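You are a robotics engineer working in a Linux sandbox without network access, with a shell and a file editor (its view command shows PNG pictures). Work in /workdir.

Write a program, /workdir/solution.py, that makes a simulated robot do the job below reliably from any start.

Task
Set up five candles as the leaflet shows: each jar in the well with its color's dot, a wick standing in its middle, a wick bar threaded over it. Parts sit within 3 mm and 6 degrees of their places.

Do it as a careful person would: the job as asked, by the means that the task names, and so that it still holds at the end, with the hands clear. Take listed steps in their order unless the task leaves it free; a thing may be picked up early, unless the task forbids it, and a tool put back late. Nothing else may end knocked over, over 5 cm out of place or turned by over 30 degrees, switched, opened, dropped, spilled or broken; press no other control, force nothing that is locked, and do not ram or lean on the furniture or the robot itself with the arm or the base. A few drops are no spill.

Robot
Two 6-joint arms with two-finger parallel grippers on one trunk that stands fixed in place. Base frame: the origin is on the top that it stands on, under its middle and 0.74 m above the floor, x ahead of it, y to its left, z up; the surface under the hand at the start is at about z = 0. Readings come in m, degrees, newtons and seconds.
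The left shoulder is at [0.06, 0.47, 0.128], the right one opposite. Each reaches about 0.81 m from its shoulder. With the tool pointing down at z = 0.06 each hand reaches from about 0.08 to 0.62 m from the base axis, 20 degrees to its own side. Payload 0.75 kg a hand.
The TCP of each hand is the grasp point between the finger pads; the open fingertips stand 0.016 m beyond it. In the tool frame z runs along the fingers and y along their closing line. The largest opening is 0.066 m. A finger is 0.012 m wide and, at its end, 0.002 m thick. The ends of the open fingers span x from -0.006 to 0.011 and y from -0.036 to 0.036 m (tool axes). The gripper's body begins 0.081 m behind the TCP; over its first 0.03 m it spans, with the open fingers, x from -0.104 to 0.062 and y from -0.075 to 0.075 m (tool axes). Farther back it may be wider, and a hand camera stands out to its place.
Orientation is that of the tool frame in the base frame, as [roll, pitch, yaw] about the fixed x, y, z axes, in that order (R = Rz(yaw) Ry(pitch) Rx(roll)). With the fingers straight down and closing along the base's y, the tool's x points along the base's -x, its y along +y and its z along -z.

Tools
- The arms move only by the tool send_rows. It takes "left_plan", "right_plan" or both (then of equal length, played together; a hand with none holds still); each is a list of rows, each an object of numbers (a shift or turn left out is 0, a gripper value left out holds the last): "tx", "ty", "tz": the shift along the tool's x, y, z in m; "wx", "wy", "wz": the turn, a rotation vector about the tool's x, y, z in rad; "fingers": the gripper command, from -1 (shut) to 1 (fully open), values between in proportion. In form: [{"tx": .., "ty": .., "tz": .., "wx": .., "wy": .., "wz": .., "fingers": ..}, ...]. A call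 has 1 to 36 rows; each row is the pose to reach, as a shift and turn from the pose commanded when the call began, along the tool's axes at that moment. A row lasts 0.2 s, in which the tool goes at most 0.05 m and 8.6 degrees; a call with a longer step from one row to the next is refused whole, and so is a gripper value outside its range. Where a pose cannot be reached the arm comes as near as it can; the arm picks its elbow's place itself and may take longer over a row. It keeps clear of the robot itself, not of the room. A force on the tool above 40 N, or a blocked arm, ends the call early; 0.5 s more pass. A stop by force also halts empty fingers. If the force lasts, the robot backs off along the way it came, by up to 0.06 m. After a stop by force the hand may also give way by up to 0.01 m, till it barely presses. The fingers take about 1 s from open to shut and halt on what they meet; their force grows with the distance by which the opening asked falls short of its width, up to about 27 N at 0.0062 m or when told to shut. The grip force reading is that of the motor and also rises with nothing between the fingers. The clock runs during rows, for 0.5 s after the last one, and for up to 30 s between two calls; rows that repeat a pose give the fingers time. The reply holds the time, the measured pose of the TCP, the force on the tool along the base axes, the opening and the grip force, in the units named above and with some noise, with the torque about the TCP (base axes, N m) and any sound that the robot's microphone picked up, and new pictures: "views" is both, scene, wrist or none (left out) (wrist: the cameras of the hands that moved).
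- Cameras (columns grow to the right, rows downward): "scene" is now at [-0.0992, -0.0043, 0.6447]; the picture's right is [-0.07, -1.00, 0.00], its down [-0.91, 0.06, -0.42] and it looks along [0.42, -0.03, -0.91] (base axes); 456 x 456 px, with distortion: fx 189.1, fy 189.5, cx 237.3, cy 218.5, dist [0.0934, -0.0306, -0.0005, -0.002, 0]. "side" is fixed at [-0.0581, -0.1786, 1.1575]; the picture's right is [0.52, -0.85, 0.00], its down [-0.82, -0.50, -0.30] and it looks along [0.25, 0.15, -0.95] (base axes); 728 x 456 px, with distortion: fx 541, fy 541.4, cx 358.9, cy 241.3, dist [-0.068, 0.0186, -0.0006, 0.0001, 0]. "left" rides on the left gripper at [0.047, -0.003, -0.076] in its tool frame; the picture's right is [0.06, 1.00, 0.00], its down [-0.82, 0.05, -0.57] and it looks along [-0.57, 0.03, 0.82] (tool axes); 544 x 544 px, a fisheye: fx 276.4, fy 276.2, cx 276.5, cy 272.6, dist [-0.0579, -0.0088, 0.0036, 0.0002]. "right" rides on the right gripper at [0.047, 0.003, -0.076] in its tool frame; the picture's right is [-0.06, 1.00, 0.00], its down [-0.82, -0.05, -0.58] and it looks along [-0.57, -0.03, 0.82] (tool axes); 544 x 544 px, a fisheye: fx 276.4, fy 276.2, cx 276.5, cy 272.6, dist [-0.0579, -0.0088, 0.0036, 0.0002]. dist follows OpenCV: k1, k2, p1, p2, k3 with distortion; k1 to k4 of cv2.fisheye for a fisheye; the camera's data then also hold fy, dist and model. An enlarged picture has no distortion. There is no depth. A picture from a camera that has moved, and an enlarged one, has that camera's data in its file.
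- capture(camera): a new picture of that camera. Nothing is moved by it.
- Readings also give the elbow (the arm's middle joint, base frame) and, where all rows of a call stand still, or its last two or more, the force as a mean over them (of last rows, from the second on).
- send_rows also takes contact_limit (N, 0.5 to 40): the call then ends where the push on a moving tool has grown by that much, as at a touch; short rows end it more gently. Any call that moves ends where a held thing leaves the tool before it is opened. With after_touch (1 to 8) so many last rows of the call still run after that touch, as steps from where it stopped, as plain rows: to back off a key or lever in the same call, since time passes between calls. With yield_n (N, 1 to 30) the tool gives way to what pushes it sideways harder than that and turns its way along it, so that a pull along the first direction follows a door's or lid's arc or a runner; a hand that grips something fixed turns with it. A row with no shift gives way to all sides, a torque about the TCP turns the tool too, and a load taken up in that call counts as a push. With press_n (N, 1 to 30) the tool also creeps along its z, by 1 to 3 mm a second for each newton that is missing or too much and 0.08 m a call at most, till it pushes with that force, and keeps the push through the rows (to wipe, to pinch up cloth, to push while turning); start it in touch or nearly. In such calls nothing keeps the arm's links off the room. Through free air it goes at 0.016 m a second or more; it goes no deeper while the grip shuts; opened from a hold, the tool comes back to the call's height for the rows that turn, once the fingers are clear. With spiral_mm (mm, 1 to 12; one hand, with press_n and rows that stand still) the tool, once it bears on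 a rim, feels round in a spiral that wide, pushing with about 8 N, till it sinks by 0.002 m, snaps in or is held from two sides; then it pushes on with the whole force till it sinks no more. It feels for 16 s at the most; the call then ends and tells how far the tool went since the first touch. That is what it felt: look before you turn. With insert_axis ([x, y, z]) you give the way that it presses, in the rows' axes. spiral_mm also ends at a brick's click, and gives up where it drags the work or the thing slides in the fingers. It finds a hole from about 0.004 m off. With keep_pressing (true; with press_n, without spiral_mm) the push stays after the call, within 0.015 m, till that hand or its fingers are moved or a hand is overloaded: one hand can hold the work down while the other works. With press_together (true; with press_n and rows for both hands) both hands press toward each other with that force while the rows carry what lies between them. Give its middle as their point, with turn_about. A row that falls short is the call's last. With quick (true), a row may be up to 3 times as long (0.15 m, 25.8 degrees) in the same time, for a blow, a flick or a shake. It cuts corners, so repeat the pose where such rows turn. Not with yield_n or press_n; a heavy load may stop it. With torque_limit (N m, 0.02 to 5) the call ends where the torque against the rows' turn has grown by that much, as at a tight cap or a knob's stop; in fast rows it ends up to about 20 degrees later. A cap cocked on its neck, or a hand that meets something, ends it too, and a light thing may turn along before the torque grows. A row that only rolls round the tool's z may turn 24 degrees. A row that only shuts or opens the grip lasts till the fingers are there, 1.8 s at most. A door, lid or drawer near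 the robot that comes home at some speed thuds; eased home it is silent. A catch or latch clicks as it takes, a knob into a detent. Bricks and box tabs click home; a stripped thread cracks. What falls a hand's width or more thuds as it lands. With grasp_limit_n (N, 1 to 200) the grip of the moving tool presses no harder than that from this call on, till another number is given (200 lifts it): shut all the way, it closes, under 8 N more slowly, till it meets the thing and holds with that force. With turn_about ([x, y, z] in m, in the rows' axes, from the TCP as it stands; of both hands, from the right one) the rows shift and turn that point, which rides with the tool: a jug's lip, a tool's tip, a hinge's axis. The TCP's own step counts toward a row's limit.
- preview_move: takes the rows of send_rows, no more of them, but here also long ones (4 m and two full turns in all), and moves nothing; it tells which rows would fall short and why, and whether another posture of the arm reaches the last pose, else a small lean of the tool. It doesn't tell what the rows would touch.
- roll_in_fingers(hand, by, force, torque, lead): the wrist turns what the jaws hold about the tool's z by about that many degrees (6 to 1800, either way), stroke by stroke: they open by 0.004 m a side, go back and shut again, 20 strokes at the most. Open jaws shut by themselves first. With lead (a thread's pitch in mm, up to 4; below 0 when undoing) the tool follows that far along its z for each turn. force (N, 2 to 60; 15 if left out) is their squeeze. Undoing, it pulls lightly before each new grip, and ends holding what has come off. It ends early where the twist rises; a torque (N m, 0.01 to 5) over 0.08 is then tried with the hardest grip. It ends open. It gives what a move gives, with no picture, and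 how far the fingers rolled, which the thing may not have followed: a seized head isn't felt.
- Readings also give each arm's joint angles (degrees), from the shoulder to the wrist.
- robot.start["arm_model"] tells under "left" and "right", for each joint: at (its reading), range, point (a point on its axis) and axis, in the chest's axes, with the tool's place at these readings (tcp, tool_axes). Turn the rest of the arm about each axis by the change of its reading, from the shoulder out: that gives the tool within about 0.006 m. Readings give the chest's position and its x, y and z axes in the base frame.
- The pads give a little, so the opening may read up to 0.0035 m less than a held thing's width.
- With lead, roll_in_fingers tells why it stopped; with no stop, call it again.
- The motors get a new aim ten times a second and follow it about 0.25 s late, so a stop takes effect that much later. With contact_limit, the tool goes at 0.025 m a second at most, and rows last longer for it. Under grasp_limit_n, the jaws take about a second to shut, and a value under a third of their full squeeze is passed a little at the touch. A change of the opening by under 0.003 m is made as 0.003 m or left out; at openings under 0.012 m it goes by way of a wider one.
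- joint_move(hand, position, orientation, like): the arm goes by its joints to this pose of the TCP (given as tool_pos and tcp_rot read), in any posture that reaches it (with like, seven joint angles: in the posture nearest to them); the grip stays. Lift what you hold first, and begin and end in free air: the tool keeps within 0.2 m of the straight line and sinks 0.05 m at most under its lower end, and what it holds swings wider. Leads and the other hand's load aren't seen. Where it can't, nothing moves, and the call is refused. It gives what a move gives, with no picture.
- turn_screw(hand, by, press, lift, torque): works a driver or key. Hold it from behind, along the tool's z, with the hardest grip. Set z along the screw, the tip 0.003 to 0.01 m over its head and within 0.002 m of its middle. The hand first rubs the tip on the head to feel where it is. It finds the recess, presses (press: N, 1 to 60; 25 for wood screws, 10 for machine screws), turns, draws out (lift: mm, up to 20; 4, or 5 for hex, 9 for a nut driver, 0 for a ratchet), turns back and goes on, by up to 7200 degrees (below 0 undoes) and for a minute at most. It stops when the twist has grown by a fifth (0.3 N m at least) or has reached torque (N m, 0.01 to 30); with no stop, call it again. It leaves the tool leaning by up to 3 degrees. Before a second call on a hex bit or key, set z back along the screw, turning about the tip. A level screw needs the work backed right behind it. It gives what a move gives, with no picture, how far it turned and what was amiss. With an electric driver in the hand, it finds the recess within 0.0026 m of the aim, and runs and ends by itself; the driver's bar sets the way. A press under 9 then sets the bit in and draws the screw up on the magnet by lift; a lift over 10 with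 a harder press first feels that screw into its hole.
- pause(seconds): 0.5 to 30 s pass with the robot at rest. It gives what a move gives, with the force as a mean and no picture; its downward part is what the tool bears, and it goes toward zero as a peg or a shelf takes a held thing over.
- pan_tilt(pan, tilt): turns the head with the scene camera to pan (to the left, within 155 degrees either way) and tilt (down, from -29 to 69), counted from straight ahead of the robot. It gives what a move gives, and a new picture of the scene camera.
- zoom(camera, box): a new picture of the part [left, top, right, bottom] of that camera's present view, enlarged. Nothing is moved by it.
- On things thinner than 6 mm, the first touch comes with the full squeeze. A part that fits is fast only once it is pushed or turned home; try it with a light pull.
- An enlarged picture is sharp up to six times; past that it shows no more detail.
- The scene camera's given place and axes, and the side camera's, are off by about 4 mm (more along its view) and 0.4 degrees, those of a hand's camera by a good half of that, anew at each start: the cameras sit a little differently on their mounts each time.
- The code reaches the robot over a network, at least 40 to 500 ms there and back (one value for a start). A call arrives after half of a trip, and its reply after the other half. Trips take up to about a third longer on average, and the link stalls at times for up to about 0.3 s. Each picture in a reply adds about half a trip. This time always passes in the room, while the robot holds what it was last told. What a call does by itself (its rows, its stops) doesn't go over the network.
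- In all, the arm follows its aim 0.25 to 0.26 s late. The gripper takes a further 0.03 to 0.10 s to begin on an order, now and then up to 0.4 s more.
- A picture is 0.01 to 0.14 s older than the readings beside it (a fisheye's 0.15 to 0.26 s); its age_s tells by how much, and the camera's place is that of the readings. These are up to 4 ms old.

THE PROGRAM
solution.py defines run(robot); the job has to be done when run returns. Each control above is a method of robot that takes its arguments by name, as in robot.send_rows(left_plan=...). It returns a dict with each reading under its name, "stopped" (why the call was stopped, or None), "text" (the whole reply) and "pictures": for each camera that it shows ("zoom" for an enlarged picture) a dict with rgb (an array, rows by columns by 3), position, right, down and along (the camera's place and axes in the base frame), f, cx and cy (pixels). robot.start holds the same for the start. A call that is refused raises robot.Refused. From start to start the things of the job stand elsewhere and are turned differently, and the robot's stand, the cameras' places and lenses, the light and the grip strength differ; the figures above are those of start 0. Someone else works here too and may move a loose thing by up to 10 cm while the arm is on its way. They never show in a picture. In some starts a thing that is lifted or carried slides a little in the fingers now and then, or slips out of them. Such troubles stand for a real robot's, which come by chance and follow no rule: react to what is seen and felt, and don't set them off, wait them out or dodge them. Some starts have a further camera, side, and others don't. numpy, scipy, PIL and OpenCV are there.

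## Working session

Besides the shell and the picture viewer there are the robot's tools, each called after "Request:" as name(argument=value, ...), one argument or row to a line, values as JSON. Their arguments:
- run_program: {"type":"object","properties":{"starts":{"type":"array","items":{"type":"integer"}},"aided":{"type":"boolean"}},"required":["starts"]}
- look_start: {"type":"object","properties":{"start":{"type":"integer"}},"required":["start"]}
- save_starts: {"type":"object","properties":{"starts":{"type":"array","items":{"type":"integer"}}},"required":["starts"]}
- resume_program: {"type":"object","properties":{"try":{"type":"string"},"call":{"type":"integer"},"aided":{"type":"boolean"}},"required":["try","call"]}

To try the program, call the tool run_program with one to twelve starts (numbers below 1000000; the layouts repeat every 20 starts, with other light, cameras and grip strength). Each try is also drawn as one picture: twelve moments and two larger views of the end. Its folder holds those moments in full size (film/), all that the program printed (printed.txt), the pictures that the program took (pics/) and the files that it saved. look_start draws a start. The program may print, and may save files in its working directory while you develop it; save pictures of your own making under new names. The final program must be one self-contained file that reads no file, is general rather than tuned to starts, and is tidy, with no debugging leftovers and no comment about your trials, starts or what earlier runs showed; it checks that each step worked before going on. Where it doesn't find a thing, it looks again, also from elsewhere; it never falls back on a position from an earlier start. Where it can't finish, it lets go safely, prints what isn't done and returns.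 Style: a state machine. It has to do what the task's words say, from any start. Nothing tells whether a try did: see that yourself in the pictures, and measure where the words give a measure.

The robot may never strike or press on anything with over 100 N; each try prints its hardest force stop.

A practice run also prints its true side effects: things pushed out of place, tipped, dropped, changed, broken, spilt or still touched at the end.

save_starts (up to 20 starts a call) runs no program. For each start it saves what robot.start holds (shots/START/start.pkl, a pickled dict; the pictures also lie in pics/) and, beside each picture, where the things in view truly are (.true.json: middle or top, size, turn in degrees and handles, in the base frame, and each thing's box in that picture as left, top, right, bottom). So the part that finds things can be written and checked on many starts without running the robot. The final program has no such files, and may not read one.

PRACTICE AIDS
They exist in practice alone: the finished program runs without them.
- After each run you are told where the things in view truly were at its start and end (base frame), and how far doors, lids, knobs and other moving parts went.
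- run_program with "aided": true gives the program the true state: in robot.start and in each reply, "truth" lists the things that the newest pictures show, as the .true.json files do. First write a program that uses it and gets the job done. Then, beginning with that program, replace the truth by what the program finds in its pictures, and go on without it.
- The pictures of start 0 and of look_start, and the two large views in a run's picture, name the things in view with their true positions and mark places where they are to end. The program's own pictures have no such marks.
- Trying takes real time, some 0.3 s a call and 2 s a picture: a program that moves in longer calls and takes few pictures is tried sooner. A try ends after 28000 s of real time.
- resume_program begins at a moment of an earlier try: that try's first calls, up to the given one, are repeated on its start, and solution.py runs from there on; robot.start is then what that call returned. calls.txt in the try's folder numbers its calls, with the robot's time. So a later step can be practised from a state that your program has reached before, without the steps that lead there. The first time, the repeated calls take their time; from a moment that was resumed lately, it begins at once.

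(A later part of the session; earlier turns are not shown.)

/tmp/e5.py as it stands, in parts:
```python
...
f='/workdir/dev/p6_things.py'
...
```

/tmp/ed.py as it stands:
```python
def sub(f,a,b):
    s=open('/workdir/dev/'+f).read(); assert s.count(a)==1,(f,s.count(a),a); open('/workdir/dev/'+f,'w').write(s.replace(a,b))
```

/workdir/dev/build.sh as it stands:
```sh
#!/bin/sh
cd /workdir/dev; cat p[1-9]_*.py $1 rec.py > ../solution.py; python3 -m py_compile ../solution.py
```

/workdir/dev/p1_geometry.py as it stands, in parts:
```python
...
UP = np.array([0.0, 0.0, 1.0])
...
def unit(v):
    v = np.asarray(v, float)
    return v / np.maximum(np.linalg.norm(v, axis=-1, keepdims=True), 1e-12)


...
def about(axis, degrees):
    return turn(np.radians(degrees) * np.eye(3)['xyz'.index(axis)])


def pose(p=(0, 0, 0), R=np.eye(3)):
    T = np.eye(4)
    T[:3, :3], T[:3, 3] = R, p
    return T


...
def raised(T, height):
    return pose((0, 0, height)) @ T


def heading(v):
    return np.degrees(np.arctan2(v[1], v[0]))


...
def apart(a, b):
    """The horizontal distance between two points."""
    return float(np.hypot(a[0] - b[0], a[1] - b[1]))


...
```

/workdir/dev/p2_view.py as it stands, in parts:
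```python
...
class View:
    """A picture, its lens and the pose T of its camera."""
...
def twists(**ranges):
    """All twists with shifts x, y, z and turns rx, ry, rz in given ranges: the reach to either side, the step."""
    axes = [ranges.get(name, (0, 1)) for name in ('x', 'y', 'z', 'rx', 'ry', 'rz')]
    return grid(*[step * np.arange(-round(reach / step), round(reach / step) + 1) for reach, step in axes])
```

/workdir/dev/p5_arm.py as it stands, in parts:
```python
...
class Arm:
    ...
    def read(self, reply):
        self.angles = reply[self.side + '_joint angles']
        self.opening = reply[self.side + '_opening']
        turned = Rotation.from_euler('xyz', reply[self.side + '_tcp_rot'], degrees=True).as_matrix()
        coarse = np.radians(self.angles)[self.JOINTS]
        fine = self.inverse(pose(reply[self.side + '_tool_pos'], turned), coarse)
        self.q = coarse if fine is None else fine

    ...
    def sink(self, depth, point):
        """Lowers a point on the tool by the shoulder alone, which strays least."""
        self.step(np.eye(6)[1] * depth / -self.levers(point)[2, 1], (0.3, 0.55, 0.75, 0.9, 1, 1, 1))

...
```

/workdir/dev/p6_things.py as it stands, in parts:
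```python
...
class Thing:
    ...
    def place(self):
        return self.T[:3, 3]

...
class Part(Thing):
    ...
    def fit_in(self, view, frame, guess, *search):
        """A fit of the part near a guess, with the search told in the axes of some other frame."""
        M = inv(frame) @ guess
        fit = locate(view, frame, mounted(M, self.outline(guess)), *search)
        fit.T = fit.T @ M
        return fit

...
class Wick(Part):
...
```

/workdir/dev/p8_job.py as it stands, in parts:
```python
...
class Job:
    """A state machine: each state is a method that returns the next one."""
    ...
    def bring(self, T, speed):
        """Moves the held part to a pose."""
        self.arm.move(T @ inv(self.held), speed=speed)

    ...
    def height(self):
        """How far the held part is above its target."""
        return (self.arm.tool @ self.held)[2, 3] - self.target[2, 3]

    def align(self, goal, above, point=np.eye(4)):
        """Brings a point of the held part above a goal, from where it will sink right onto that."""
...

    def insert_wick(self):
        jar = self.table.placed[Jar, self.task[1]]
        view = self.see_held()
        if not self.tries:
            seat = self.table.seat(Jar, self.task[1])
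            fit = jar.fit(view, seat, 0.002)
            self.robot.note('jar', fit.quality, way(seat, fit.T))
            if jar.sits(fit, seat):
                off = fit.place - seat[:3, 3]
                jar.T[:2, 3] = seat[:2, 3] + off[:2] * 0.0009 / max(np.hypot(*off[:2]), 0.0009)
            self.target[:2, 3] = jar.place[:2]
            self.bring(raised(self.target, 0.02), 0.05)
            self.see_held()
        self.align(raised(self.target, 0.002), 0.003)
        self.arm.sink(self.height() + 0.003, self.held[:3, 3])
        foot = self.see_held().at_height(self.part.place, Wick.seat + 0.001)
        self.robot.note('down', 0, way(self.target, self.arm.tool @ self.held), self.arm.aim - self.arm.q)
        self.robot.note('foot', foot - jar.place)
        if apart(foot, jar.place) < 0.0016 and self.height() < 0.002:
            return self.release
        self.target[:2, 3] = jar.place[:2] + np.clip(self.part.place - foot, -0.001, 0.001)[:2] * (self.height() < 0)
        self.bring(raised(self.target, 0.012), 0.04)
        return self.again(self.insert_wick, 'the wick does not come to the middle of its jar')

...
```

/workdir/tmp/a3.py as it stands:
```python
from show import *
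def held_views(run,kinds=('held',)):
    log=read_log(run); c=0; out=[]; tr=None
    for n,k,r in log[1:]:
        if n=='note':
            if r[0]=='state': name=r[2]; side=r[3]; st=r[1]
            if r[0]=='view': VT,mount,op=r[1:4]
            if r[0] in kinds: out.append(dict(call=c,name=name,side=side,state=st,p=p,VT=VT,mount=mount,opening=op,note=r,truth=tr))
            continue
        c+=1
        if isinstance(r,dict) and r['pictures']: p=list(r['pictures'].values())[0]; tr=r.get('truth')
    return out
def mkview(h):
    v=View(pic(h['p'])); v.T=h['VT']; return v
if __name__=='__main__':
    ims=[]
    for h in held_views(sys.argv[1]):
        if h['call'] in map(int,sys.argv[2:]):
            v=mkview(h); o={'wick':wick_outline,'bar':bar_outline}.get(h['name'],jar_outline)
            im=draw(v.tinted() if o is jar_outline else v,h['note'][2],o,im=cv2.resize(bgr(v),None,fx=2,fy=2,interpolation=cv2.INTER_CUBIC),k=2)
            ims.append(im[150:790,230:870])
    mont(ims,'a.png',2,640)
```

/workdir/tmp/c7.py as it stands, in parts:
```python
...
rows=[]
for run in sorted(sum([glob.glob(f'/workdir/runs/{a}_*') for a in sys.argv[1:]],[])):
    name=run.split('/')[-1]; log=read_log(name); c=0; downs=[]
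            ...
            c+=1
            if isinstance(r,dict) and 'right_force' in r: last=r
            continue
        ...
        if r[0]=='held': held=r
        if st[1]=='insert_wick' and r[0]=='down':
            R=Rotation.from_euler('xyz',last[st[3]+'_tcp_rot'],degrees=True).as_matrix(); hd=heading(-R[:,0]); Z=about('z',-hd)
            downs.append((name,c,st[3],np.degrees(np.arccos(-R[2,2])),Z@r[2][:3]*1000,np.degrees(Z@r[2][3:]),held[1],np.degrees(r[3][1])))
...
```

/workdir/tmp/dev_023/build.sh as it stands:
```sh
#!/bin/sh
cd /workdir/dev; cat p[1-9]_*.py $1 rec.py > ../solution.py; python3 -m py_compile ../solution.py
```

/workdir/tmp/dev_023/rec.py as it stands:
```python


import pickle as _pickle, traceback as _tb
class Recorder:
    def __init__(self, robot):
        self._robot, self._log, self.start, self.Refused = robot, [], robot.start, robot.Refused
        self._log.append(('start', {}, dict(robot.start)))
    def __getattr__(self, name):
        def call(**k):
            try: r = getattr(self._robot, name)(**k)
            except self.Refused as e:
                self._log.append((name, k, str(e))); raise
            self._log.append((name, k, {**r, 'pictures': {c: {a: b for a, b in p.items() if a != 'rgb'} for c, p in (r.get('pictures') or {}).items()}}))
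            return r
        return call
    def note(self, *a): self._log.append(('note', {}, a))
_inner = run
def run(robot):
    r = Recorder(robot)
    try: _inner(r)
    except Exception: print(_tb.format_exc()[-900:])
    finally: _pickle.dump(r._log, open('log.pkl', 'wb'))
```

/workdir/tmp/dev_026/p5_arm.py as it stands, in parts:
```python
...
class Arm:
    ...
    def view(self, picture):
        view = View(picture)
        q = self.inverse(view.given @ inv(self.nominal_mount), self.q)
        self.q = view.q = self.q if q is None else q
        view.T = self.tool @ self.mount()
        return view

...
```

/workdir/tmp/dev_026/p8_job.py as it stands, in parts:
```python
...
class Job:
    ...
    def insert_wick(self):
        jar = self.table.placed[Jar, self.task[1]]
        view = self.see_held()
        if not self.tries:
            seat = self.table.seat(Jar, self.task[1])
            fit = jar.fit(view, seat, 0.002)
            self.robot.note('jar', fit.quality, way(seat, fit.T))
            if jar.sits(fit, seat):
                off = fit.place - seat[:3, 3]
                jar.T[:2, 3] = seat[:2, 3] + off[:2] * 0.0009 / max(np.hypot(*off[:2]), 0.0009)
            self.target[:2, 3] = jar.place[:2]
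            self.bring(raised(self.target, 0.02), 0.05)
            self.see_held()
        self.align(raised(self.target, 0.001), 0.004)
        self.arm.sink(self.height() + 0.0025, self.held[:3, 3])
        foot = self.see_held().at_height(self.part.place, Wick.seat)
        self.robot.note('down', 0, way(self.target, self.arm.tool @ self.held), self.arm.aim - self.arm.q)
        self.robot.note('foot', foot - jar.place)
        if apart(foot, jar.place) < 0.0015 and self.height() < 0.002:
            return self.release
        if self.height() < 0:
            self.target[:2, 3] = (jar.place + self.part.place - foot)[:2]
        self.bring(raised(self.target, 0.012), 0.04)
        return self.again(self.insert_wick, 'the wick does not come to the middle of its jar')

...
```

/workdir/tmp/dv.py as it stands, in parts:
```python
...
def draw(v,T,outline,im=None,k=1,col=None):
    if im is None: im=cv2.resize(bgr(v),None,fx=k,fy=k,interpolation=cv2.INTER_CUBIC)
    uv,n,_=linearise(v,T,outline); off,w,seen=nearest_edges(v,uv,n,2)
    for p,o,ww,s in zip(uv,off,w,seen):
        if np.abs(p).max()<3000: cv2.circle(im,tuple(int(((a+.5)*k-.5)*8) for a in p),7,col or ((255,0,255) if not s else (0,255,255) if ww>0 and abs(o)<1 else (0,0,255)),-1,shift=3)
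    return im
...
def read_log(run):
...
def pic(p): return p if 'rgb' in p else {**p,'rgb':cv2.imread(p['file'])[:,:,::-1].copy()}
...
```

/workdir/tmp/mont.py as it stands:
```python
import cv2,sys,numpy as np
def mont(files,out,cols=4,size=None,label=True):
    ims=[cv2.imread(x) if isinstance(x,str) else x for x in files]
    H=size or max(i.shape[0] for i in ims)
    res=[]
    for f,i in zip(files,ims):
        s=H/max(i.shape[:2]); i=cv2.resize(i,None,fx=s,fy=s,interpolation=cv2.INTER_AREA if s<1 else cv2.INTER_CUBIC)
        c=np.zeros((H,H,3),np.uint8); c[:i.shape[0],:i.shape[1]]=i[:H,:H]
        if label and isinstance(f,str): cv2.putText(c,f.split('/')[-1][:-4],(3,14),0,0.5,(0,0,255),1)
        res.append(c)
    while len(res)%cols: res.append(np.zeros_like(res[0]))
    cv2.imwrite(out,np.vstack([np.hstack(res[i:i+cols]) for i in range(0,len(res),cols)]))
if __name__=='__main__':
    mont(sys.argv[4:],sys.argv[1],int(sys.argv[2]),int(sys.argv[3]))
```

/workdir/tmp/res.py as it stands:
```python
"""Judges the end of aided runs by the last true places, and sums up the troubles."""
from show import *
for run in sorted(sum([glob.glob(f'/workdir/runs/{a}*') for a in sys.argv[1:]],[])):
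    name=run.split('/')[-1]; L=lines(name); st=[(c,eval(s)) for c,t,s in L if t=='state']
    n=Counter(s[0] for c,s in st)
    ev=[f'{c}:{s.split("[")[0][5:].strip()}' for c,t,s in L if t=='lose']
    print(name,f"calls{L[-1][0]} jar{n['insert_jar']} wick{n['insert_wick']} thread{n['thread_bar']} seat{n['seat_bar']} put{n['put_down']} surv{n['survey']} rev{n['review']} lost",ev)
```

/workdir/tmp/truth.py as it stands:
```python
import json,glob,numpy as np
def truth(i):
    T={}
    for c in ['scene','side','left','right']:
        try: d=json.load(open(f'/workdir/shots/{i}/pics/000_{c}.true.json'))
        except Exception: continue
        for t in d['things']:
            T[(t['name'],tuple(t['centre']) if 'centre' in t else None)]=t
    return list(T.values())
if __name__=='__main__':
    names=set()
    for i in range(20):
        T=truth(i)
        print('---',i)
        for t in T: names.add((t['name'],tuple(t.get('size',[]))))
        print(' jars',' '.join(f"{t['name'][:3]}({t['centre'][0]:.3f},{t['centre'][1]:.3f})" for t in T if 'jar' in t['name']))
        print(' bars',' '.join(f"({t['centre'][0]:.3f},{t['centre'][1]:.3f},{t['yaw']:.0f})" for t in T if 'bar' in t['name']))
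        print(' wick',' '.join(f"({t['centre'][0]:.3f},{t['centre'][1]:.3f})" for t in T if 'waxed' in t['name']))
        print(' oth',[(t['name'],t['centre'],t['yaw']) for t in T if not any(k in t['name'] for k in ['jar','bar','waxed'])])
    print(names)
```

View /workdir/tmp/a.png

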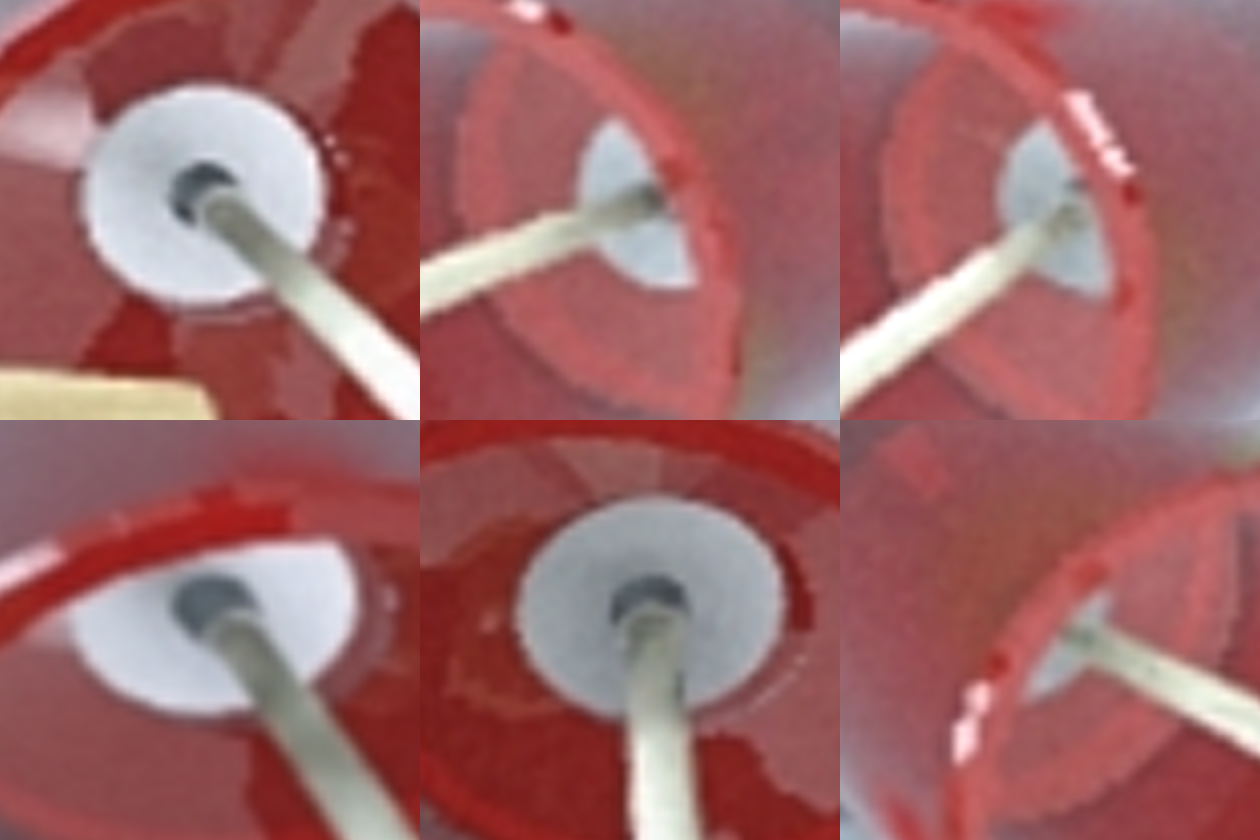

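```bash
cd /workdir/tmp && cat > c9.py <<'E'
from show import *
rows=[]
for run in sorted(sum([glob.glob(f'/workdir/runs/{a}_*') for a in sys.argv[1:]],[])):
    name=run.split('/')[-1]; log=read_log(name); c=0; sent=[]
    for n,k,r in log[1:]:
        if n!='note':
            c+=1
            if isinstance(r,dict) and 'right_force' in r: prev,last=(last if 'last' in dir() else r),r
            continue
        if r[0]=='state': st=r
        if r[0]=='held': held=r
        if r[0]=='align': al=r[1]
        if st[1]=='insert_wick' and r[0]=='down': dn=r
        if st[1]=='insert_wick' and r[0]=='foot':
            s=st[3]; R=Rotation.from_euler('xyz',last[s+'_tcp_rot'],degrees=True).as_matrix(); Z=about('z',-heading(-R[:,0]))
            mv=np.subtract(last[s+'_tool_pos'],prev[s+'_tool_pos'])*1000
            asked=5-al[2]*1000+3
            rows.append([asked,-mv[2],asked+mv[2],*(Z@mv)[:2],*(Z@al[:3]*1000)[:2],*(Z@r[1]*1000)[:2],dn[2][2]*1000,np.degrees((Z@dn[2][3:])[1])])
A=np.array(rows); print(len(A)); print('asked sunk short | moved fwd side | alignmiss fwd side | foot fwd side | z ry')
print(np.percentile(A,[0,5,25,50,75,95,100],axis=0))
for lo,hi in((-9,0),(0,1),(1,2),(2,3),(3,9)):
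    m=(A[:,2]>=lo)&(A[:,2]<hi); print(lo,hi,m.sum(),A[m].mean(0),A[m][:,7:9].std(0))
d=np.hypot(A[:,7],A[:,8]); print([(t,(d>t).mean().round(2)) for t in(1,1.2,1.4,1.6)])
E
python3 c9.py 032 036 037
```

```text
164
asked sunk short | moved fwd side | alignmiss fwd side | foot fwd side | z ry
[[ 5.58  1.   -0.07 -1.17 -1.16 -0.83 -0.74 -2.23 -1.54 -3.6  -0.14]
 [ 6.36  2.74  0.74 -0.78 -0.48 -0.66 -0.47 -1.7  -0.67 -2.25  0.23]
 [ 7.27  4.57  1.47 -0.34 -0.17 -0.34 -0.2  -1.16 -0.27 -1.42  0.64]
 [ 7.96  5.6   2.22 -0.12  0.    0.    0.09 -0.72 -0.01 -0.57  1.  ]
 [ 8.49  6.6   3.11  0.19  0.21  0.27  0.31 -0.19  0.31  0.37  1.38]
 [ 9.28  7.4   4.72  0.72  0.57  0.64  0.59  0.72  0.54  2.16  1.88]
 [10.17  9.    7.26  1.9   0.96  0.74  0.76  2.97  1.49  4.39  2.87]]
-9 0 1 [ 7.33  7.4  -0.07  0.84  0.16  0.04 -0.34 -0.5   0.3  -0.34  1.88] [0. 0.]
0 1 15 [ 7.49  6.79  0.7  -0.32  0.07 -0.29  0.21 -1.23 -0.08 -1.54  1.44] [0.48 0.32]
1 2 58 [ 7.9   6.37  1.53 -0.16  0.02 -0.02  0.04 -1.03  0.01 -1.12  1.05] [0.55 0.37]
2 3 45 [ 7.92  5.46  2.46  0.    0.02  0.03  0.07 -0.64 -0.   -0.28  0.99] [0.49 0.35]
3 9 45 [ 7.94  3.88  4.06  0.05 -0.   -0.02  0.03  0.18  0.01  0.88  0.86] [0.94 0.55]
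[(1, np.float64(0.43)), (1.2, np.float64(0.32)), (1.4, np.float64(0.21)), (1.6, np.float64(0.12))]
```

```bash
cd /workdir/tmp && cat > c10.py <<'E'
from a3 import *
import dv
rows=[]
for run in sorted(sum([glob.glob(f'/workdir/runs/{a}_*') for a in ('036','037')],[])):
    name=run.split('/')[-1]; log=read_log(name); c=0
    for n,k,r in log[1:]:
        if n!='note':
            c+=1
            if isinstance(r,dict) and r['pictures']: p=list(r['pictures'].values())[0]
            continue
        if r[0]=='state': st=r; first=True
        if r[0]=='view': VT,mount,op=r[1:4]
        if r[0]=='held' and st[2]=='wick':
            held=dict(p=p,VT=VT,T=r[2],guess=r[3],kind=st[1]+str(first)); first=False; rows.append(held)
        if st[1]=='insert_wick' and r[0]=='down': held['kind']='down'
print(Counter(h['kind'] for h in rows))
for kind in('liftTrue','insert_wickTrue','insert_wickFalse','down'):
    hs=[h for h in rows if h['kind']==kind]
    print(kind,'dz to guess',np.percentile([(h['T'][2,3]-h['guess'][2,3])*1000 for h in hs],[5,25,50,75,95]))
hs=[h for h in rows if h['kind']=='down'][:70]; w=Wick()
for R in(0.01,0.0099,0.0098):
    dv.TAB_R=R; out=[]
    for h in hs:
        v=View(pic(h['p'])); v.T=h['VT']; f=w.fit_in(v,h['T']@pose(w.grip_height*UP),h['T'],[0.0001,0.001,0.01,0.02,0.05,1e-4],twists(),1,1.2,(3,2,2,2,2)); out.append([(f.place[2]-Wick.seat)*1000,f.quality])
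    print(R,np.percentile(out,[5,25,50,75,95],axis=0).T)
ims=[]
for h in hs[::12]:
    v=View(pic(h['p'])); v.T=h['VT']; dv.TAB_R=0.01; im=draw(v,h['T'],wick_outline,k=3); ims.append(im[450:1250,430:1230].copy())
mont(ims,'a.png',3,460)
E
python3 c10.py
```

```text
Counter({'insert_wickFalse': 249, 'insert_wickTrue': 122, 'down': 122, 'liftTrue': 105, 'put_downTrue': 3})
liftTrue dz to guess [-1.4  -0.51  0.41  0.97  1.46]
insert_wickTrue dz to guess [-2.22 -0.42 -0.02  0.19  1.42]
insert_wickFalse dz to guess [-1.59 -0.1   0.02  0.15  1.56]
down dz to guess [-1.67 -0.22  0.02  0.46  2.44]
0.01 [[-2.37 -1.45 -0.61  0.26  2.47]
 [ 0.73  0.77  0.8   0.82  0.88]]
0.0099 [[-2.37 -1.41 -0.6   0.37  2.49]
 [ 0.7   0.74  0.77  0.81  0.86]]
0.0098 [[-2.38 -1.36 -0.66  0.36  2.47]
 [ 0.68  0.71  0.76  0.8   0.85]]
```

View /workdir/tmp/a.png

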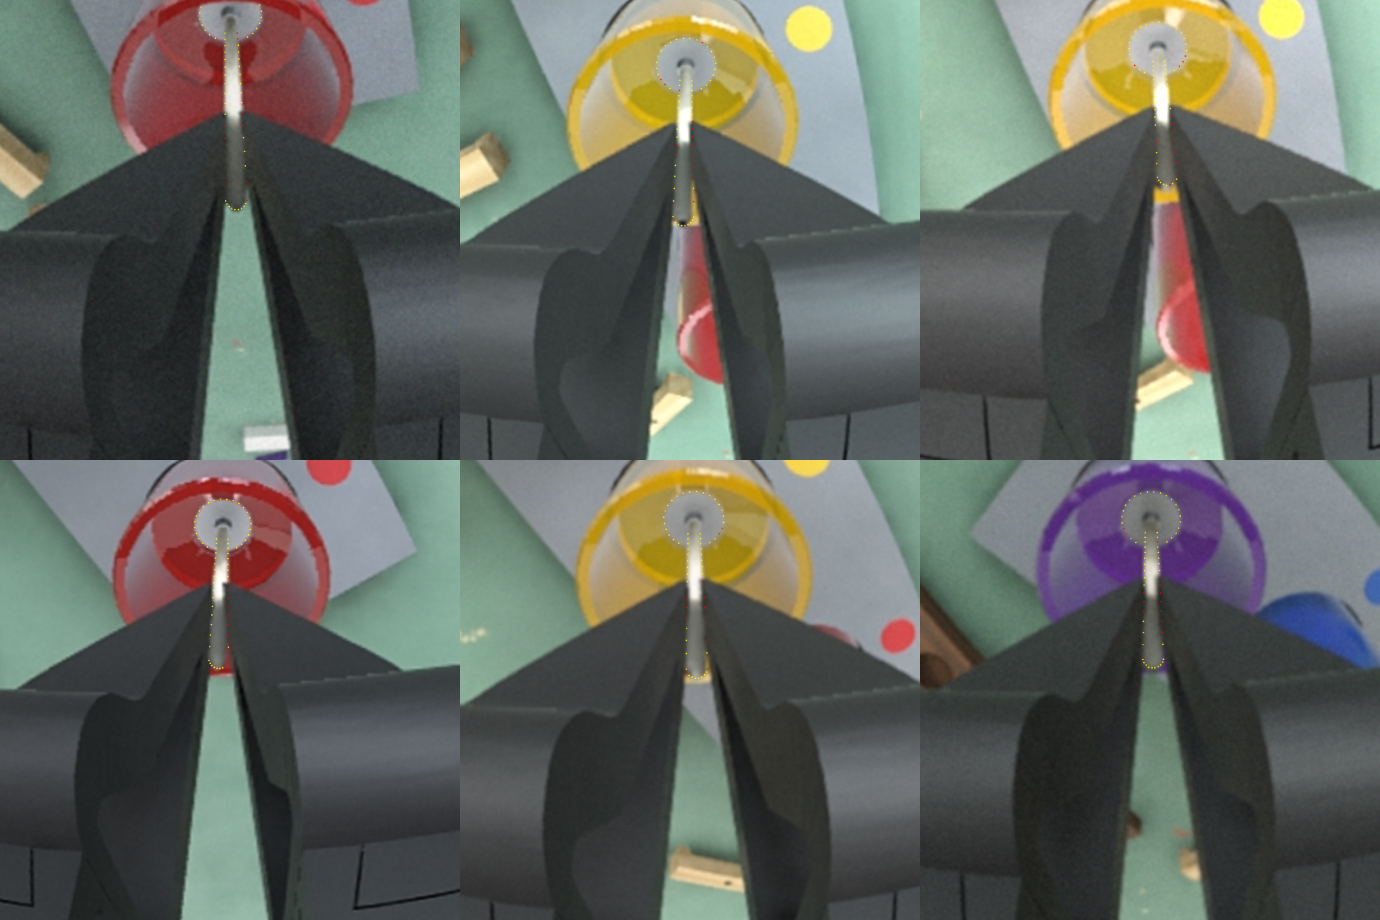

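```bash
cd /tmp && python3 - <<'E'
from ed import sub
f='p8_job.py'
sub(f,"""    def insert_wick(self):
        jar =""",'''    def insert_wick(self):
        """Sets the tab into the jar floor's recess. It aims a little far: a tab on the near rim would look right."""
        jar =''')
sub(f,"            self.target[:2, 3] = jar.place[:2]\n","            self.target[:2, 3] = jar.place[:2] + 0.0004 * unit((jar.place - view.T[:3, 3])[:2])\n")
sub(f,"        self.target[:2, 3] = jar.place[:2] + np.clip(self.part.place - foot, -0.001, 0.001)[:2] * (self.height() < 0)\n","        self.target[:2, 3] += np.clip(0.35 * (jar.place - foot), -0.0007, 0.0007)[:2]\n")
sub(f,"if apart(foot, jar.place) < 0.0016 and self.height() < 0.002:","if apart(foot, jar.place) < 0.0015 and self.height() < 0.002:")
E
cd /workdir; cat > dev/x_askew.py <<'E'

_rel=Job.release; _seen=set()
def release(self):
    if isinstance(self.part,Wick) and self.task[1] not in _seen:
        w=self.task[1]; _seen.add(w)
        jar=self.table.placed[Jar,w]; d=about('z',[0,180,90,-90,0][w])@unit((self.arm.shoulder-jar.place)*(1,1,0))
        self.bring(raised(self.target,0.012),0.04)
        self.target[:2,3]=jar.place[:2]+[0.0023,0.0023,0.0025,0.0025,0.005][w]*d[:2]
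        self.align(raised(self.target,0.004),0.003)
        self.arm.sink(self.height(),self.held[:3,3])
    return _rel(self)
Job.release=release
E
sh dev/build.sh x_askew.py
```

```text
(no output)
```

Request:
run_program(
  starts=[73,51,70,60],
)

```text
start 73: the program ran to its end; ended at 3114 s after 1071 calls; force stops 0; side effects: none; picture: runs/038_start73/film.png
truly, at the start (base frame, m): red candle jar middle [0.169, -0.37, 0.031], turned -140.0 degrees; waxed wick middle [0.358, -0.151, 0.051], turned -92.0 degrees; wick bar middle [0.485, 0.072, 0.008], turned -107.0 degrees; yellow candle jar middle [0.405, -0.48, 0.031], turned -13.0 degrees; waxed wick middle [0.357, -0.191, 0.051], turned -92.0 degrees; wick bar middle [0.463, -0.166, 0.008], turned -66.0 degrees; green candle jar middle [0.119, 0.139, 0.031], turned -58.0 degrees; waxed wick middle [0.355, -0.231, 0.051], turned -92.0 degrees; wick bar middle [0.328, 0.213, 0.008], turned -175.0 degrees; blue candle jar middle [0.525, 0.253, 0.031], turned -111.0 degrees; waxed wick middle [0.354, -0.271, 0.051], turned -92.0 degrees; wick bar middle [0.414, -0.023, 0.008], turned 173.0 degrees; purple candle jar middle [0.245, 0.32, 0.031], turned 109.0 degrees; waxed wick middle [0.352, -0.311, 0.051], turned -92.0 degrees; wick bar middle [0.41, 0.179, 0.008], turned 121.0 degrees; leaflet middle [0.607, -0.415, 0.133], turned -90.0 degrees
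truly, at the end (base frame, m): red candle jar middle [0.26, 0.063, 0.04], turned 145.0 degrees; waxed wick middle [0.26, -0.018, 0.061], turned -165.0 degrees; wick bar middle [0.259, -0.264, 0.074], turned 180.0 degrees; yellow candle jar middle [0.261, -0.017, 0.04], turned 47.0 degrees; waxed wick middle [0.259, -0.264, 0.061], turned -16.0 degrees; wick bar middle [0.26, -0.018, 0.074], turned -180.0 degrees; green candle jar middle [0.26, -0.1, 0.04], turned -89.0 degrees; waxed wick middle [0.261, -0.181, 0.061], turned -74.0 degrees; wick bar middle [0.26, -0.181, 0.074], turned 0.0 degrees; blue candle jar middle [0.261, -0.181, 0.04], turned 174.0 degrees; waxed wick middle [0.261, -0.101, 0.061], turned -90.0 degrees; wick bar middle [0.26, -0.1, 0.074], turned 180.0 degrees; purple candle jar middle [0.259, -0.264, 0.04], turned 48.0 degrees; waxed wick middle [0.26, 0.063, 0.061], turned -17.0 degrees; wick bar middle [0.259, 0.062, 0.074], turned -180.0 degrees; red mosaic tile middle [0.257, 0.5, 0.008], turned -65.0 degrees
check: the wick is not in its place
check: the wick is not in its place
check: the wick is not in its place
check: the wick is not in its place
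All five candles are set up.

start 51: the program ran to its end; ended at 1645 s after 759 calls; force stops 0; side effects: none; picture: runs/038_start51/film.png
truly, at the start (base frame, m): red candle jar middle [0.259, -0.5, 0.031], turned -47.0 degrees; waxed wick middle [0.365, -0.265, 0.051], turned -89.0 degrees; wick bar middle [0.518, 0.078, 0.008], turned 23.0 degrees; yellow candle jar middle [0.321, -0.625, 0.031], turned 64.0 degrees; waxed wick middle [0.365, -0.305, 0.051], turned -89.0 degrees; wick bar middle [0.436, -0.123, 0.008], turned 148.0 degrees; green candle jar middle [0.22, 0.094, 0.031], turned 111.0 degrees; waxed wick middle [0.366, -0.345, 0.051], turned -89.0 degrees; wick bar middle [0.359, -0.091, 0.008], turned 78.0 degrees; blue candle jar middle [0.316, 0.079, 0.031], turned -64.0 degrees; waxed wick middle [0.367, -0.385, 0.051], turned -89.0 degrees; wick bar middle [0.528, -0.085, 0.008], turned -149.0 degrees; purple candle jar middle [0.267, 0.241, 0.031], turned 169.0 degrees; waxed wick middle [0.368, -0.425, 0.051], turned -89.0 degrees; wick bar middle [0.469, -0.212, 0.008], turned -23.0 degrees; purple mosaic tile middle [0.374, 0.508, 0.008], turned 110.0 degrees
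truly, at the end (base frame, m): red candle jar middle [0.26, -0.036, 0.04], turned 13.0 degrees; waxed wick middle [0.26, -0.036, 0.061], turned -59.0 degrees; wick bar middle [0.261, -0.365, 0.074], turned 180.0 degrees; yellow candle jar middle [0.26, -0.117, 0.04], turned 154.0 degrees; waxed wick middle [0.26, -0.201, 0.061], turned -58.0 degrees; wick bar middle [0.261, -0.2, 0.074], turned -180.0 degrees; green candle jar middle [0.259, -0.2, 0.04], turned 97.0 degrees; waxed wick middle [0.261, -0.117, 0.061], turned -88.0 degrees; wick bar middle [0.26, -0.035, 0.074], turned 0.0 degrees; blue candle jar middle [0.259, -0.282, 0.04], turned -79.0 degrees; waxed wick middle [0.26, -0.364, 0.061], turned 0.0 degrees; wick bar middle [0.259, -0.282, 0.074], turned -180.0 degrees; purple candle jar middle [0.26, -0.364, 0.04], turned 94.0 degrees; waxed wick middle [0.259, -0.283, 0.061], turned -61.0 degrees; wick bar middle [0.261, -0.117, 0.074], turned 0.0 degrees; blue mosaic tile middle [0.26, 0.5, 0.008], turned -10.0 degrees
check: the wick is not in its place
check: the wick is not in its place
check: the wick is not in its place
check: the wick is not in its place
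check: the wick is not in its place
All five candles are set up.

start 70: the program ran to its end; ended at 1284 s after 718 calls; force stops 0; side effects: none; picture: runs/038_start70/film.png
truly, at the start (base frame, m): red candle jar middle [0.401, -0.625, 0.031], turned -115.0 degrees; waxed wick middle [0.374, -0.383, 0.051], turned -100.0 degrees; wick bar middle [0.266, 0.087, 0.008], turned 121.0 degrees; yellow candle jar middle [0.198, -0.617, 0.031], turned -53.0 degrees; waxed wick middle [0.367, -0.422, 0.051], turned -100.0 degrees; wick bar middle [0.522, -0.065, 0.008], turned 16.0 degrees; green candle jar middle [0.212, -0.033, 0.031], turned -108.0 degrees; waxed wick middle [0.36, -0.461, 0.051], turned -100.0 degrees; wick bar middle [0.456, 0.002, 0.008], turned -48.0 degrees; blue candle jar middle [0.324, -0.041, 0.031], turned -98.0 degrees; waxed wick middle [0.353, -0.501, 0.051], turned -100.0 degrees; wick bar middle [0.499, -0.225, 0.008], turned 96.0 degrees; purple candle jar middle [0.297, 0.181, 0.031], turned -40.0 degrees; waxed wick middle [0.346, -0.54, 0.051], turned -100.0 degrees; wick bar middle [0.41, -0.237, 0.008], turned 40.0 degrees; purple mosaic tile middle [0.374, 0.408, 0.008], turned 110.0 degrees
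truly, at the end (base frame, m): red candle jar middle [0.261, -0.135, 0.04], turned -10.0 degrees; waxed wick middle [0.26, -0.136, 0.061], turned -88.0 degrees; wick bar middle [0.259, -0.383, 0.074], turned 1.0 degrees; yellow candle jar middle [0.261, -0.217, 0.04], turned 52.0 degrees; waxed wick middle [0.259, -0.464, 0.061], turned -30.0 degrees; wick bar middle [0.259, -0.299, 0.074], turned 0.0 degrees; green candle jar middle [0.259, -0.3, 0.04], turned -123.0 degrees; waxed wick middle [0.259, -0.383, 0.061], turned -120.0 degrees; wick bar middle [0.26, -0.465, 0.074], turned -180.0 degrees; blue candle jar middle [0.259, -0.382, 0.04], turned -100.0 degrees; waxed wick middle [0.259, -0.3, 0.061], turned -151.0 degrees; wick bar middle [0.261, -0.218, 0.074], turned 0.0 degrees; purple candle jar middle [0.259, -0.465, 0.04], turned 169.0 degrees; waxed wick middle [0.26, -0.217, 0.061], turned 15.0 degrees; wick bar middle [0.261, -0.136, 0.074], turned 0.0 degrees; blue mosaic tile middle [0.26, 0.4, 0.008], turned -10.0 degrees
check: the wick is not in its place
check: the wick is not in its place
check: the wick is not in its place
check: the wick is not in its place
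thread_bar: the wick does not stand in its place
All five candles are set up.

start 60: the program ran to its end; ended at 1402 s after 714 calls; force stops 0; side effects: none; picture: runs/038_start60/film.png
truly, at the start (base frame, m): red candle jar middle [0.394, -0.389, 0.031], turned 82.0 degrees; waxed wick middle [0.314, -0.097, 0.051], turned -86.0 degrees; wick bar middle [0.412, -0.128, 0.008], turned -133.0 degrees; yellow candle jar middle [0.334, -0.512, 0.031], turned 169.0 degrees; waxed wick middle [0.317, -0.137, 0.051], turned -86.0 degrees; wick bar middle [0.022, 0.228, 0.008], turned 32.0 degrees; green candle jar middle [0.16, 0.364, 0.031], turned -16.0 degrees; waxed wick middle [0.32, -0.177, 0.051], turned -86.0 degrees; wick bar middle [0.304, 0.117, 0.008], turned 100.0 degrees; blue candle jar middle [0.253, 0.213, 0.031], turned -61.0 degrees; waxed wick middle [0.323, -0.216, 0.051], turned -86.0 degrees; wick bar middle [0.379, 0.242, 0.008], turned 27.0 degrees; purple candle jar middle [0.437, 0.342, 0.031], turned 29.0 degrees; waxed wick middle [0.326, -0.256, 0.051], turned -86.0 degrees; wick bar middle [0.403, 0.029, 0.008], turned -59.0 degrees; leaflet middle [0.553, -0.418, 0.133], turned -92.0 degrees
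truly, at the end (base frame, m): red candle jar middle [0.21, 0.115, 0.04], turned 141.0 degrees; waxed wick middle [0.21, 0.114, 0.061], turned -76.0 degrees; wick bar middle [0.211, -0.05, 0.074], turned 180.0 degrees; yellow candle jar middle [0.211, 0.032, 0.04], turned -100.0 degrees; waxed wick middle [0.211, -0.051, 0.061], turned -90.0 degrees; wick bar middle [0.209, 0.114, 0.074], turned -180.0 degrees; green candle jar middle [0.21, -0.051, 0.04], turned -46.0 degrees; waxed wick middle [0.21, -0.133, 0.061], turned -28.0 degrees; wick bar middle [0.21, -0.214, 0.074], turned 0.0 degrees; blue candle jar middle [0.21, -0.133, 0.04], turned -76.0 degrees; waxed wick middle [0.21, -0.215, 0.061], turned -60.0 degrees; wick bar middle [0.209, -0.132, 0.074], turned -180.0 degrees; purple candle jar middle [0.21, -0.215, 0.04], turned -16.0 degrees; waxed wick middle [0.21, 0.033, 0.061], turned -104.0 degrees; wick bar middle [0.21, 0.032, 0.074], turned 0.0 degrees; red mosaic tile middle [0.207, 0.55, 0.008], turned -65.0 degrees
check: the wick is not in its place
check: the wick is not in its place
check: the wick is not in its place
check: the wick is not in its place
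All five candles are set up.
```

```bash
cd /workdir/tmp && python3 res.py 038; python3 show.py 038_start73 225 760 check,lose,plan,near,gripped | cut -c1-125 | head -110
```

```text
038_start51 calls759 jar5 wick13 thread5 seat5 put2 surv6 rev1 lost ['211:wick', '217:wick', '227:wick', '282:wick', '366:wick', '457:wick', '488:wick', '499:wick', '510:wick', '553:wick']
038_start60 calls714 jar5 wick10 thread5 seat5 put3 surv1 rev1 lost ['246:wick', '321:wick', '426:wick', '486:wick']
038_start70 calls718 jar5 wick13 thread6 seat5 put3 surv1 rev1 lost ['142:purple jar', '220:wick', '321:wick', '401:wick', '451:wick']
038_start73 calls1071 jar5 wick11 thread5 seat5 put4 surv26 rev1 lost ['260:wick', '329:wick', '340:wick', '352:wick', '364:wick', '376:wick', '388:wick', '400:wick', '412:wick', '424:wick', '436:wick', '448:wick', '460:wick', '472:wick', '484:wick', '496:wick', '508:wick', '520:wick', '532:wick', '544:wick', '556:wick', '568:wick', '580:wick', '592:wick', '604:wick', '616:wick', '628:wick', '760:wick', '828:wick']
225 check p256 q0.90 [0.8 0.8 -0.3][0.1 -0.2 0.0]
226 plan wick right cost3.4 tilt20 at[360 -322 90] goal[267 57 16]
228 near p259 q1.00 [-2.6 3.5 -1.7][0.3 -0.1 -0.0] lean0.3
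230 near p261 q0.97 [0.4 0.5 -1.4][0.1 0.1 -0.0] lean0.1
232 gripped 2.2
258 check p290 q1.00 [-0.8 -0.9 0.0][-5.9 5.3 0.3]
260 check p292 q1.00 [-0.8 -1.0 -0.5][-6.0 5.4 0.3]
260 lose p292 wick [265.2 55.0 15.7] lean0.0 yaw75 -> wick[266.1 55.9 15.2] lean8.1 yaw-0 missing0
261 plan wick left cost4.4 tilt8 at[273 63 98] goal[267 57 16]
267 check p299 q0.94 [-1.3 -1.8 0.6][-6.0 5.2 0.3]
267 near p299 q0.94 [-0.5 -0.9 1.0][0.0 -0.2 0.0] lean7.9
269 check p301 q0.97 [-1.4 -1.9 0.5][-6.0 5.1 0.3]
269 near p301 q0.97 [-0.0 -0.1 -0.1][0.0 -0.1 0.0] lean7.8
271 gripped 2.1
297 check p331 q1.00 [0.4 -1.2 0.6][-0.2 -0.2 0.3]
298 plan wick right cost1.8 tilt0 at[364 -157 89] goal[266 -25 16]
303 near p337 q1.00 [0.8 0.2 -0.9][0.4 -0.0 0.0] lean0.4
305 near p339 q1.00 [-0.0 0.2 -1.3][0.1 0.1 0.0] lean0.2
308 gripped 2.2
327 check p361 q0.97 [2.0 2.3 -0.0][22.3 -10.6 0.3]
329 check p364 q0.97 [1.6 1.9 0.3][22.2 -10.5 0.3]
329 lose p364 wick [268.3 -22.5 15.7] lean0.0 yaw60 -> wick[268.0 -23.2 16.0] lean24.6 yaw-2 missing0
330 plan wick right cost6.3 tilt27 at[253 -54 92] goal[266 -25 16]
333 check p368 q0.71 [-8.0 11.5 2.6][25.9 -9.8 0.3]
333 near p368 q0.71 [-9.5 9.6 2.3][3.7 0.6 0.4] lean27.8
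334 plan wick right cost6.4 tilt25 at[245 -50 92] goal[266 -25 16]
337 check p372 q0.94 [3.6 2.3 -0.6][22.6 -10.2 0.3]
337 near p372 q0.94 [11.6 -9.2 -3.2][-3.4 -0.3 -0.4] lean24.7
338 plan wick right cost6.6 tilt28 at[256 -55 91] goal[266 -25 16]
340 check p375 q0.39 [2.3 2.4 2.2][20.3 -17.0 0.3]
340 near p375 q0.39 [-1.3 0.1 2.8][-2.2 -6.6 -1.5] lean26.4
340 lose p375 wick [270.0 -22.8 15.1] lean24.7 yaw-2 -> bar[336.3 206.0 -0.3] lean0.0 yaw5 missing1
348 plan wick right cost6.5 tilt29 at[257 -56 91] goal[266 -25 16]
352 check p387 q0.46 [8.3 7.2 7.0][17.9 -30.2 0.3]
352 near p387 q0.46 [4.0 5.1 7.4][-4.6 -19.3 -4.4] lean35.1
352 lose p387 wick [270.8 -23.0 15.3] lean25.3 yaw-2 -> bar[336.3 206.0 -0.3] lean0.0 yaw5 missing1
360 plan wick right cost6.4 tilt28 at[256 -55 92] goal[266 -25 16]
364 check p399 q0.48 [5.6 -0.3 5.1][24.0 1.9 0.3]
364 near p399 q0.48 [1.7 -2.0 5.0][1.5 12.4 2.6] lean24.1
364 lose p399 wick [270.3 -23.4 15.8] lean24.9 yaw-2 -> bar[336.3 206.0 -0.3] lean0.0 yaw5 missing1
372 plan wick right cost6.5 tilt29 at[257 -56 91] goal[266 -25 16]
376 check p411 q0.42 [2.8 1.9 2.6][25.3 1.2 0.3]
376 near p411 q0.42 [-1.5 -0.2 3.0][2.1 11.2 2.5] lean25.4
376 lose p411 wick [270.8 -23.0 15.3] lean25.3 yaw-2 -> bar[336.3 206.0 -0.3] lean0.0 yaw5 missing1
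384 plan wick right cost6.5 tilt29 at[257 -56 91] goal[266 -25 16]
388 check p423 q0.48 [8.1 7.2 7.1][17.9 -30.0 0.3]
388 near p423 q0.48 [3.7 5.2 7.5][-4.6 -19.1 -4.3] lean34.9
388 lose p423 wick [270.8 -23.1 15.3] lean25.3 yaw-2 -> bar[336.3 206.0 -0.3] lean0.0 yaw5 missing1
396 plan wick right cost6.4 tilt28 at[256 -55 92] goal[266 -25 16]
400 check p435 q0.39 [8.8 6.8 7.1][16.6 -31.1 0.3]
400 near p435 q0.39 [5.0 5.0 7.0][-5.3 -19.9 -4.5] lean35.3
400 lose p435 wick [270.2 -23.4 15.8] lean24.9 yaw-2 -> bar[336.3 206.0 -0.3] lean0.0 yaw5 missing1
408 plan wick right cost6.5 tilt29 at[257 -56 91] goal[266 -25 16]
412 check p447 q0.39 [1.6 1.8 3.2][20.5 -16.1 0.3]
412 near p447 q0.39 [-2.7 -0.3 3.6][-2.5 -5.5 -1.4] lean26.0
412 lose p447 wick [270.7 -23.0 15.3] lean25.3 yaw-2 -> bar[336.3 206.0 -0.3] lean0.0 yaw5 missing1
420 plan wick right cost6.5 tilt28 at[257 -56 91] goal[266 -25 16]
424 check p459 q0.52 [9.8 7.3 8.1][19.0 -31.6 0.3]
424 near p459 q0.52 [5.5 5.3 8.5][-3.5 -20.7 -4.6] lean36.8
424 lose p459 wick [270.7 -23.0 15.3] lean25.3 yaw-2 -> bar[336.3 206.0 -0.3] lean0.0 yaw5 missing1
432 plan wick right cost6.5 tilt29 at[257 -56 91] goal[266 -25 16]
436 check p471 q0.46 [10.3 2.2 3.7][24.9 -15.6 0.3]
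436 near p471 q0.46 [6.1 0.1 4.0][1.8 -5.2 -0.9] lean29.4
436 lose p471 wick [270.7 -23.0 15.4] lean25.4 yaw-2 -> bar[336.3 206.0 -0.3] lean0.0 yaw5 missing1
444 plan wick right cost6.4 tilt28 at[256 -55 92] goal[266 -25 16]
448 check p483 q0.59 [9.9 7.4 8.2][19.0 -31.7 0.3]
448 near p483 q0.59 [6.1 5.6 8.1][-2.9 -20.4 -4.3] lean37.0
448 lose p483 wick [270.2 -23.4 15.8] lean24.9 yaw-2 -> bar[336.3 206.0 -0.3] lean0.0 yaw5 missing1
456 plan wick right cost6.5 tilt28 at[257 -56 91] goal[266 -25 16]
460 check p495 q0.46 [9.1 3.3 4.2][25.9 -15.3 0.3]
460 near p495 q0.46 [4.8 1.2 4.6][2.9 -4.9 -0.7] lean30.1
460 lose p495 wick [270.7 -23.0 15.3] lean25.3 yaw-2 -> bar[336.3 206.0 -0.3] lean0.0 yaw5 missing1
468 plan wick right cost6.5 tilt29 at[257 -56 91] goal[266 -25 16]
472 check p507 q0.47 [8.5 6.9 7.3][19.0 -29.9 0.3]
472 near p507 q0.47 [4.2 4.7 7.7][-3.6 -19.1 -4.2] lean35.4
472 lose p507 wick [270.7 -23.0 15.3] lean25.3 yaw-2 -> bar[336.3 206.0 -0.3] lean0.0 yaw5 missing1
480 plan wick right cost6.5 tilt29 at[257 -56 91] goal[266 -25 16]
484 check p519 q0.41 [14.3 -2.5 7.8][11.6 -33.5 0.3]
484 near p519 q0.41 [10.1 -4.6 8.2][-10.7 -22.6 -5.6] lean35.4
484 lose p519 wick [270.7 -23.0 15.4] lean25.3 yaw-2 -> bar[336.3 206.0 -0.3] lean0.0 yaw5 missing1
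492 plan wick right cost6.5 tilt29 at[257 -56 91] goal[266 -25 16]
496 check p531 q0.55 [4.7 4.7 4.5][15.1 -26.1 0.3]
496 near p531 q0.55 [0.4 2.6 4.9][-7.6 -15.3 -3.8] lean30.1
496 lose p531 wick [270.7 -23.0 15.3] lean25.3 yaw-2 -> bar[336.3 206.0 -0.3] lean0.0 yaw5 missing1
504 plan wick right cost6.4 tilt28 at[256 -55 92] goal[266 -25 16]
508 check p543 q0.41 [12.0 2.8 8.3][4.0 -36.9 0.3]
508 near p543 q0.41 [8.2 1.0 8.2][-17.5 -25.6 -6.8] lean37.1
508 lose p543 wick [270.3 -23.4 15.8] lean24.9 yaw-2 -> bar[336.3 206.0 -0.3] lean0.0 yaw5 missing1
516 plan wick right cost6.4 tilt28 at[256 -55 92] goal[266 -25 16]
520 check p555 q0.36 [6.1 4.2 2.2][-4.7 -27.0 0.3]
520 near p555 q0.36 [2.2 2.6 2.1][-26.4 -15.8 -5.7] lean27.4
520 lose p555 wick [270.3 -23.5 15.8] lean24.9 yaw-2 -> bar[336.3 206.0 -0.3] lean0.0 yaw5 missing1
528 plan wick right cost6.5 tilt29 at[257 -56 91] goal[266 -25 16]
532 check p567 q0.40 [8.8 6.8 7.2][17.5 -30.8 0.3]
532 near p567 q0.40 [4.4 4.8 7.7][-5.0 -19.8 -4.5] lean35.4
532 lose p567 wick [270.8 -23.1 15.3] lean25.3 yaw-2 -> bar[336.3 206.0 -0.3] lean0.0 yaw5 missing1
540 plan wick right cost6.4 tilt28 at[256 -55 92] goal[266 -25 16]
544 check p579 q0.37 [12.6 3.4 8.6][4.2 -37.5 0.3]
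544 near p579 q0.37 [8.8 1.7 8.5][-17.2 -26.2 -6.9] lean37.8
544 lose p579 wick [270.3 -23.4 15.8] lean24.9 yaw-2 -> bar[336.3 206.0 -0.3] lean0.0 yaw5 missing1
552 plan wick right cost6.5 tilt29 at[257 -56 91] goal[266 -25 16]
556 check p591 q0.48 [8.5 7.1 7.2][18.1 -30.3 0.3]
556 near p591 q0.48 [4.2 5.0 7.6][-4.4 -19.5 -4.4] lean35.3
556 lose p591 wick [270.7 -23.0 15.3] lean25.3 yaw-2 -> bar[336.3 206.0 -0.3] lean0.0 yaw5 missing1
564 plan wick right cost6.4 tilt28 at[256 -55 92] goal[266 -25 16]
568 check p603 q0.41 [1.7 1.9 3.2][20.5 -16.2 0.3]
568 near p603 q0.41 [-2.1 0.1 3.1][-1.9 -5.3 -1.2] lean26.1
568 lose p603 wick [270.2 -23.3 15.8] lean25.0 yaw-2 -> bar[336.3 206.0 -0.3] lean0.0 yaw5 missing1
576 plan wick right cost6.4 tilt28 at[256 -55 92] goal[266 -25 16]
580 check p615 q0.53 [9.8 1.8 4.1][24.5 -16.4 0.3]
```

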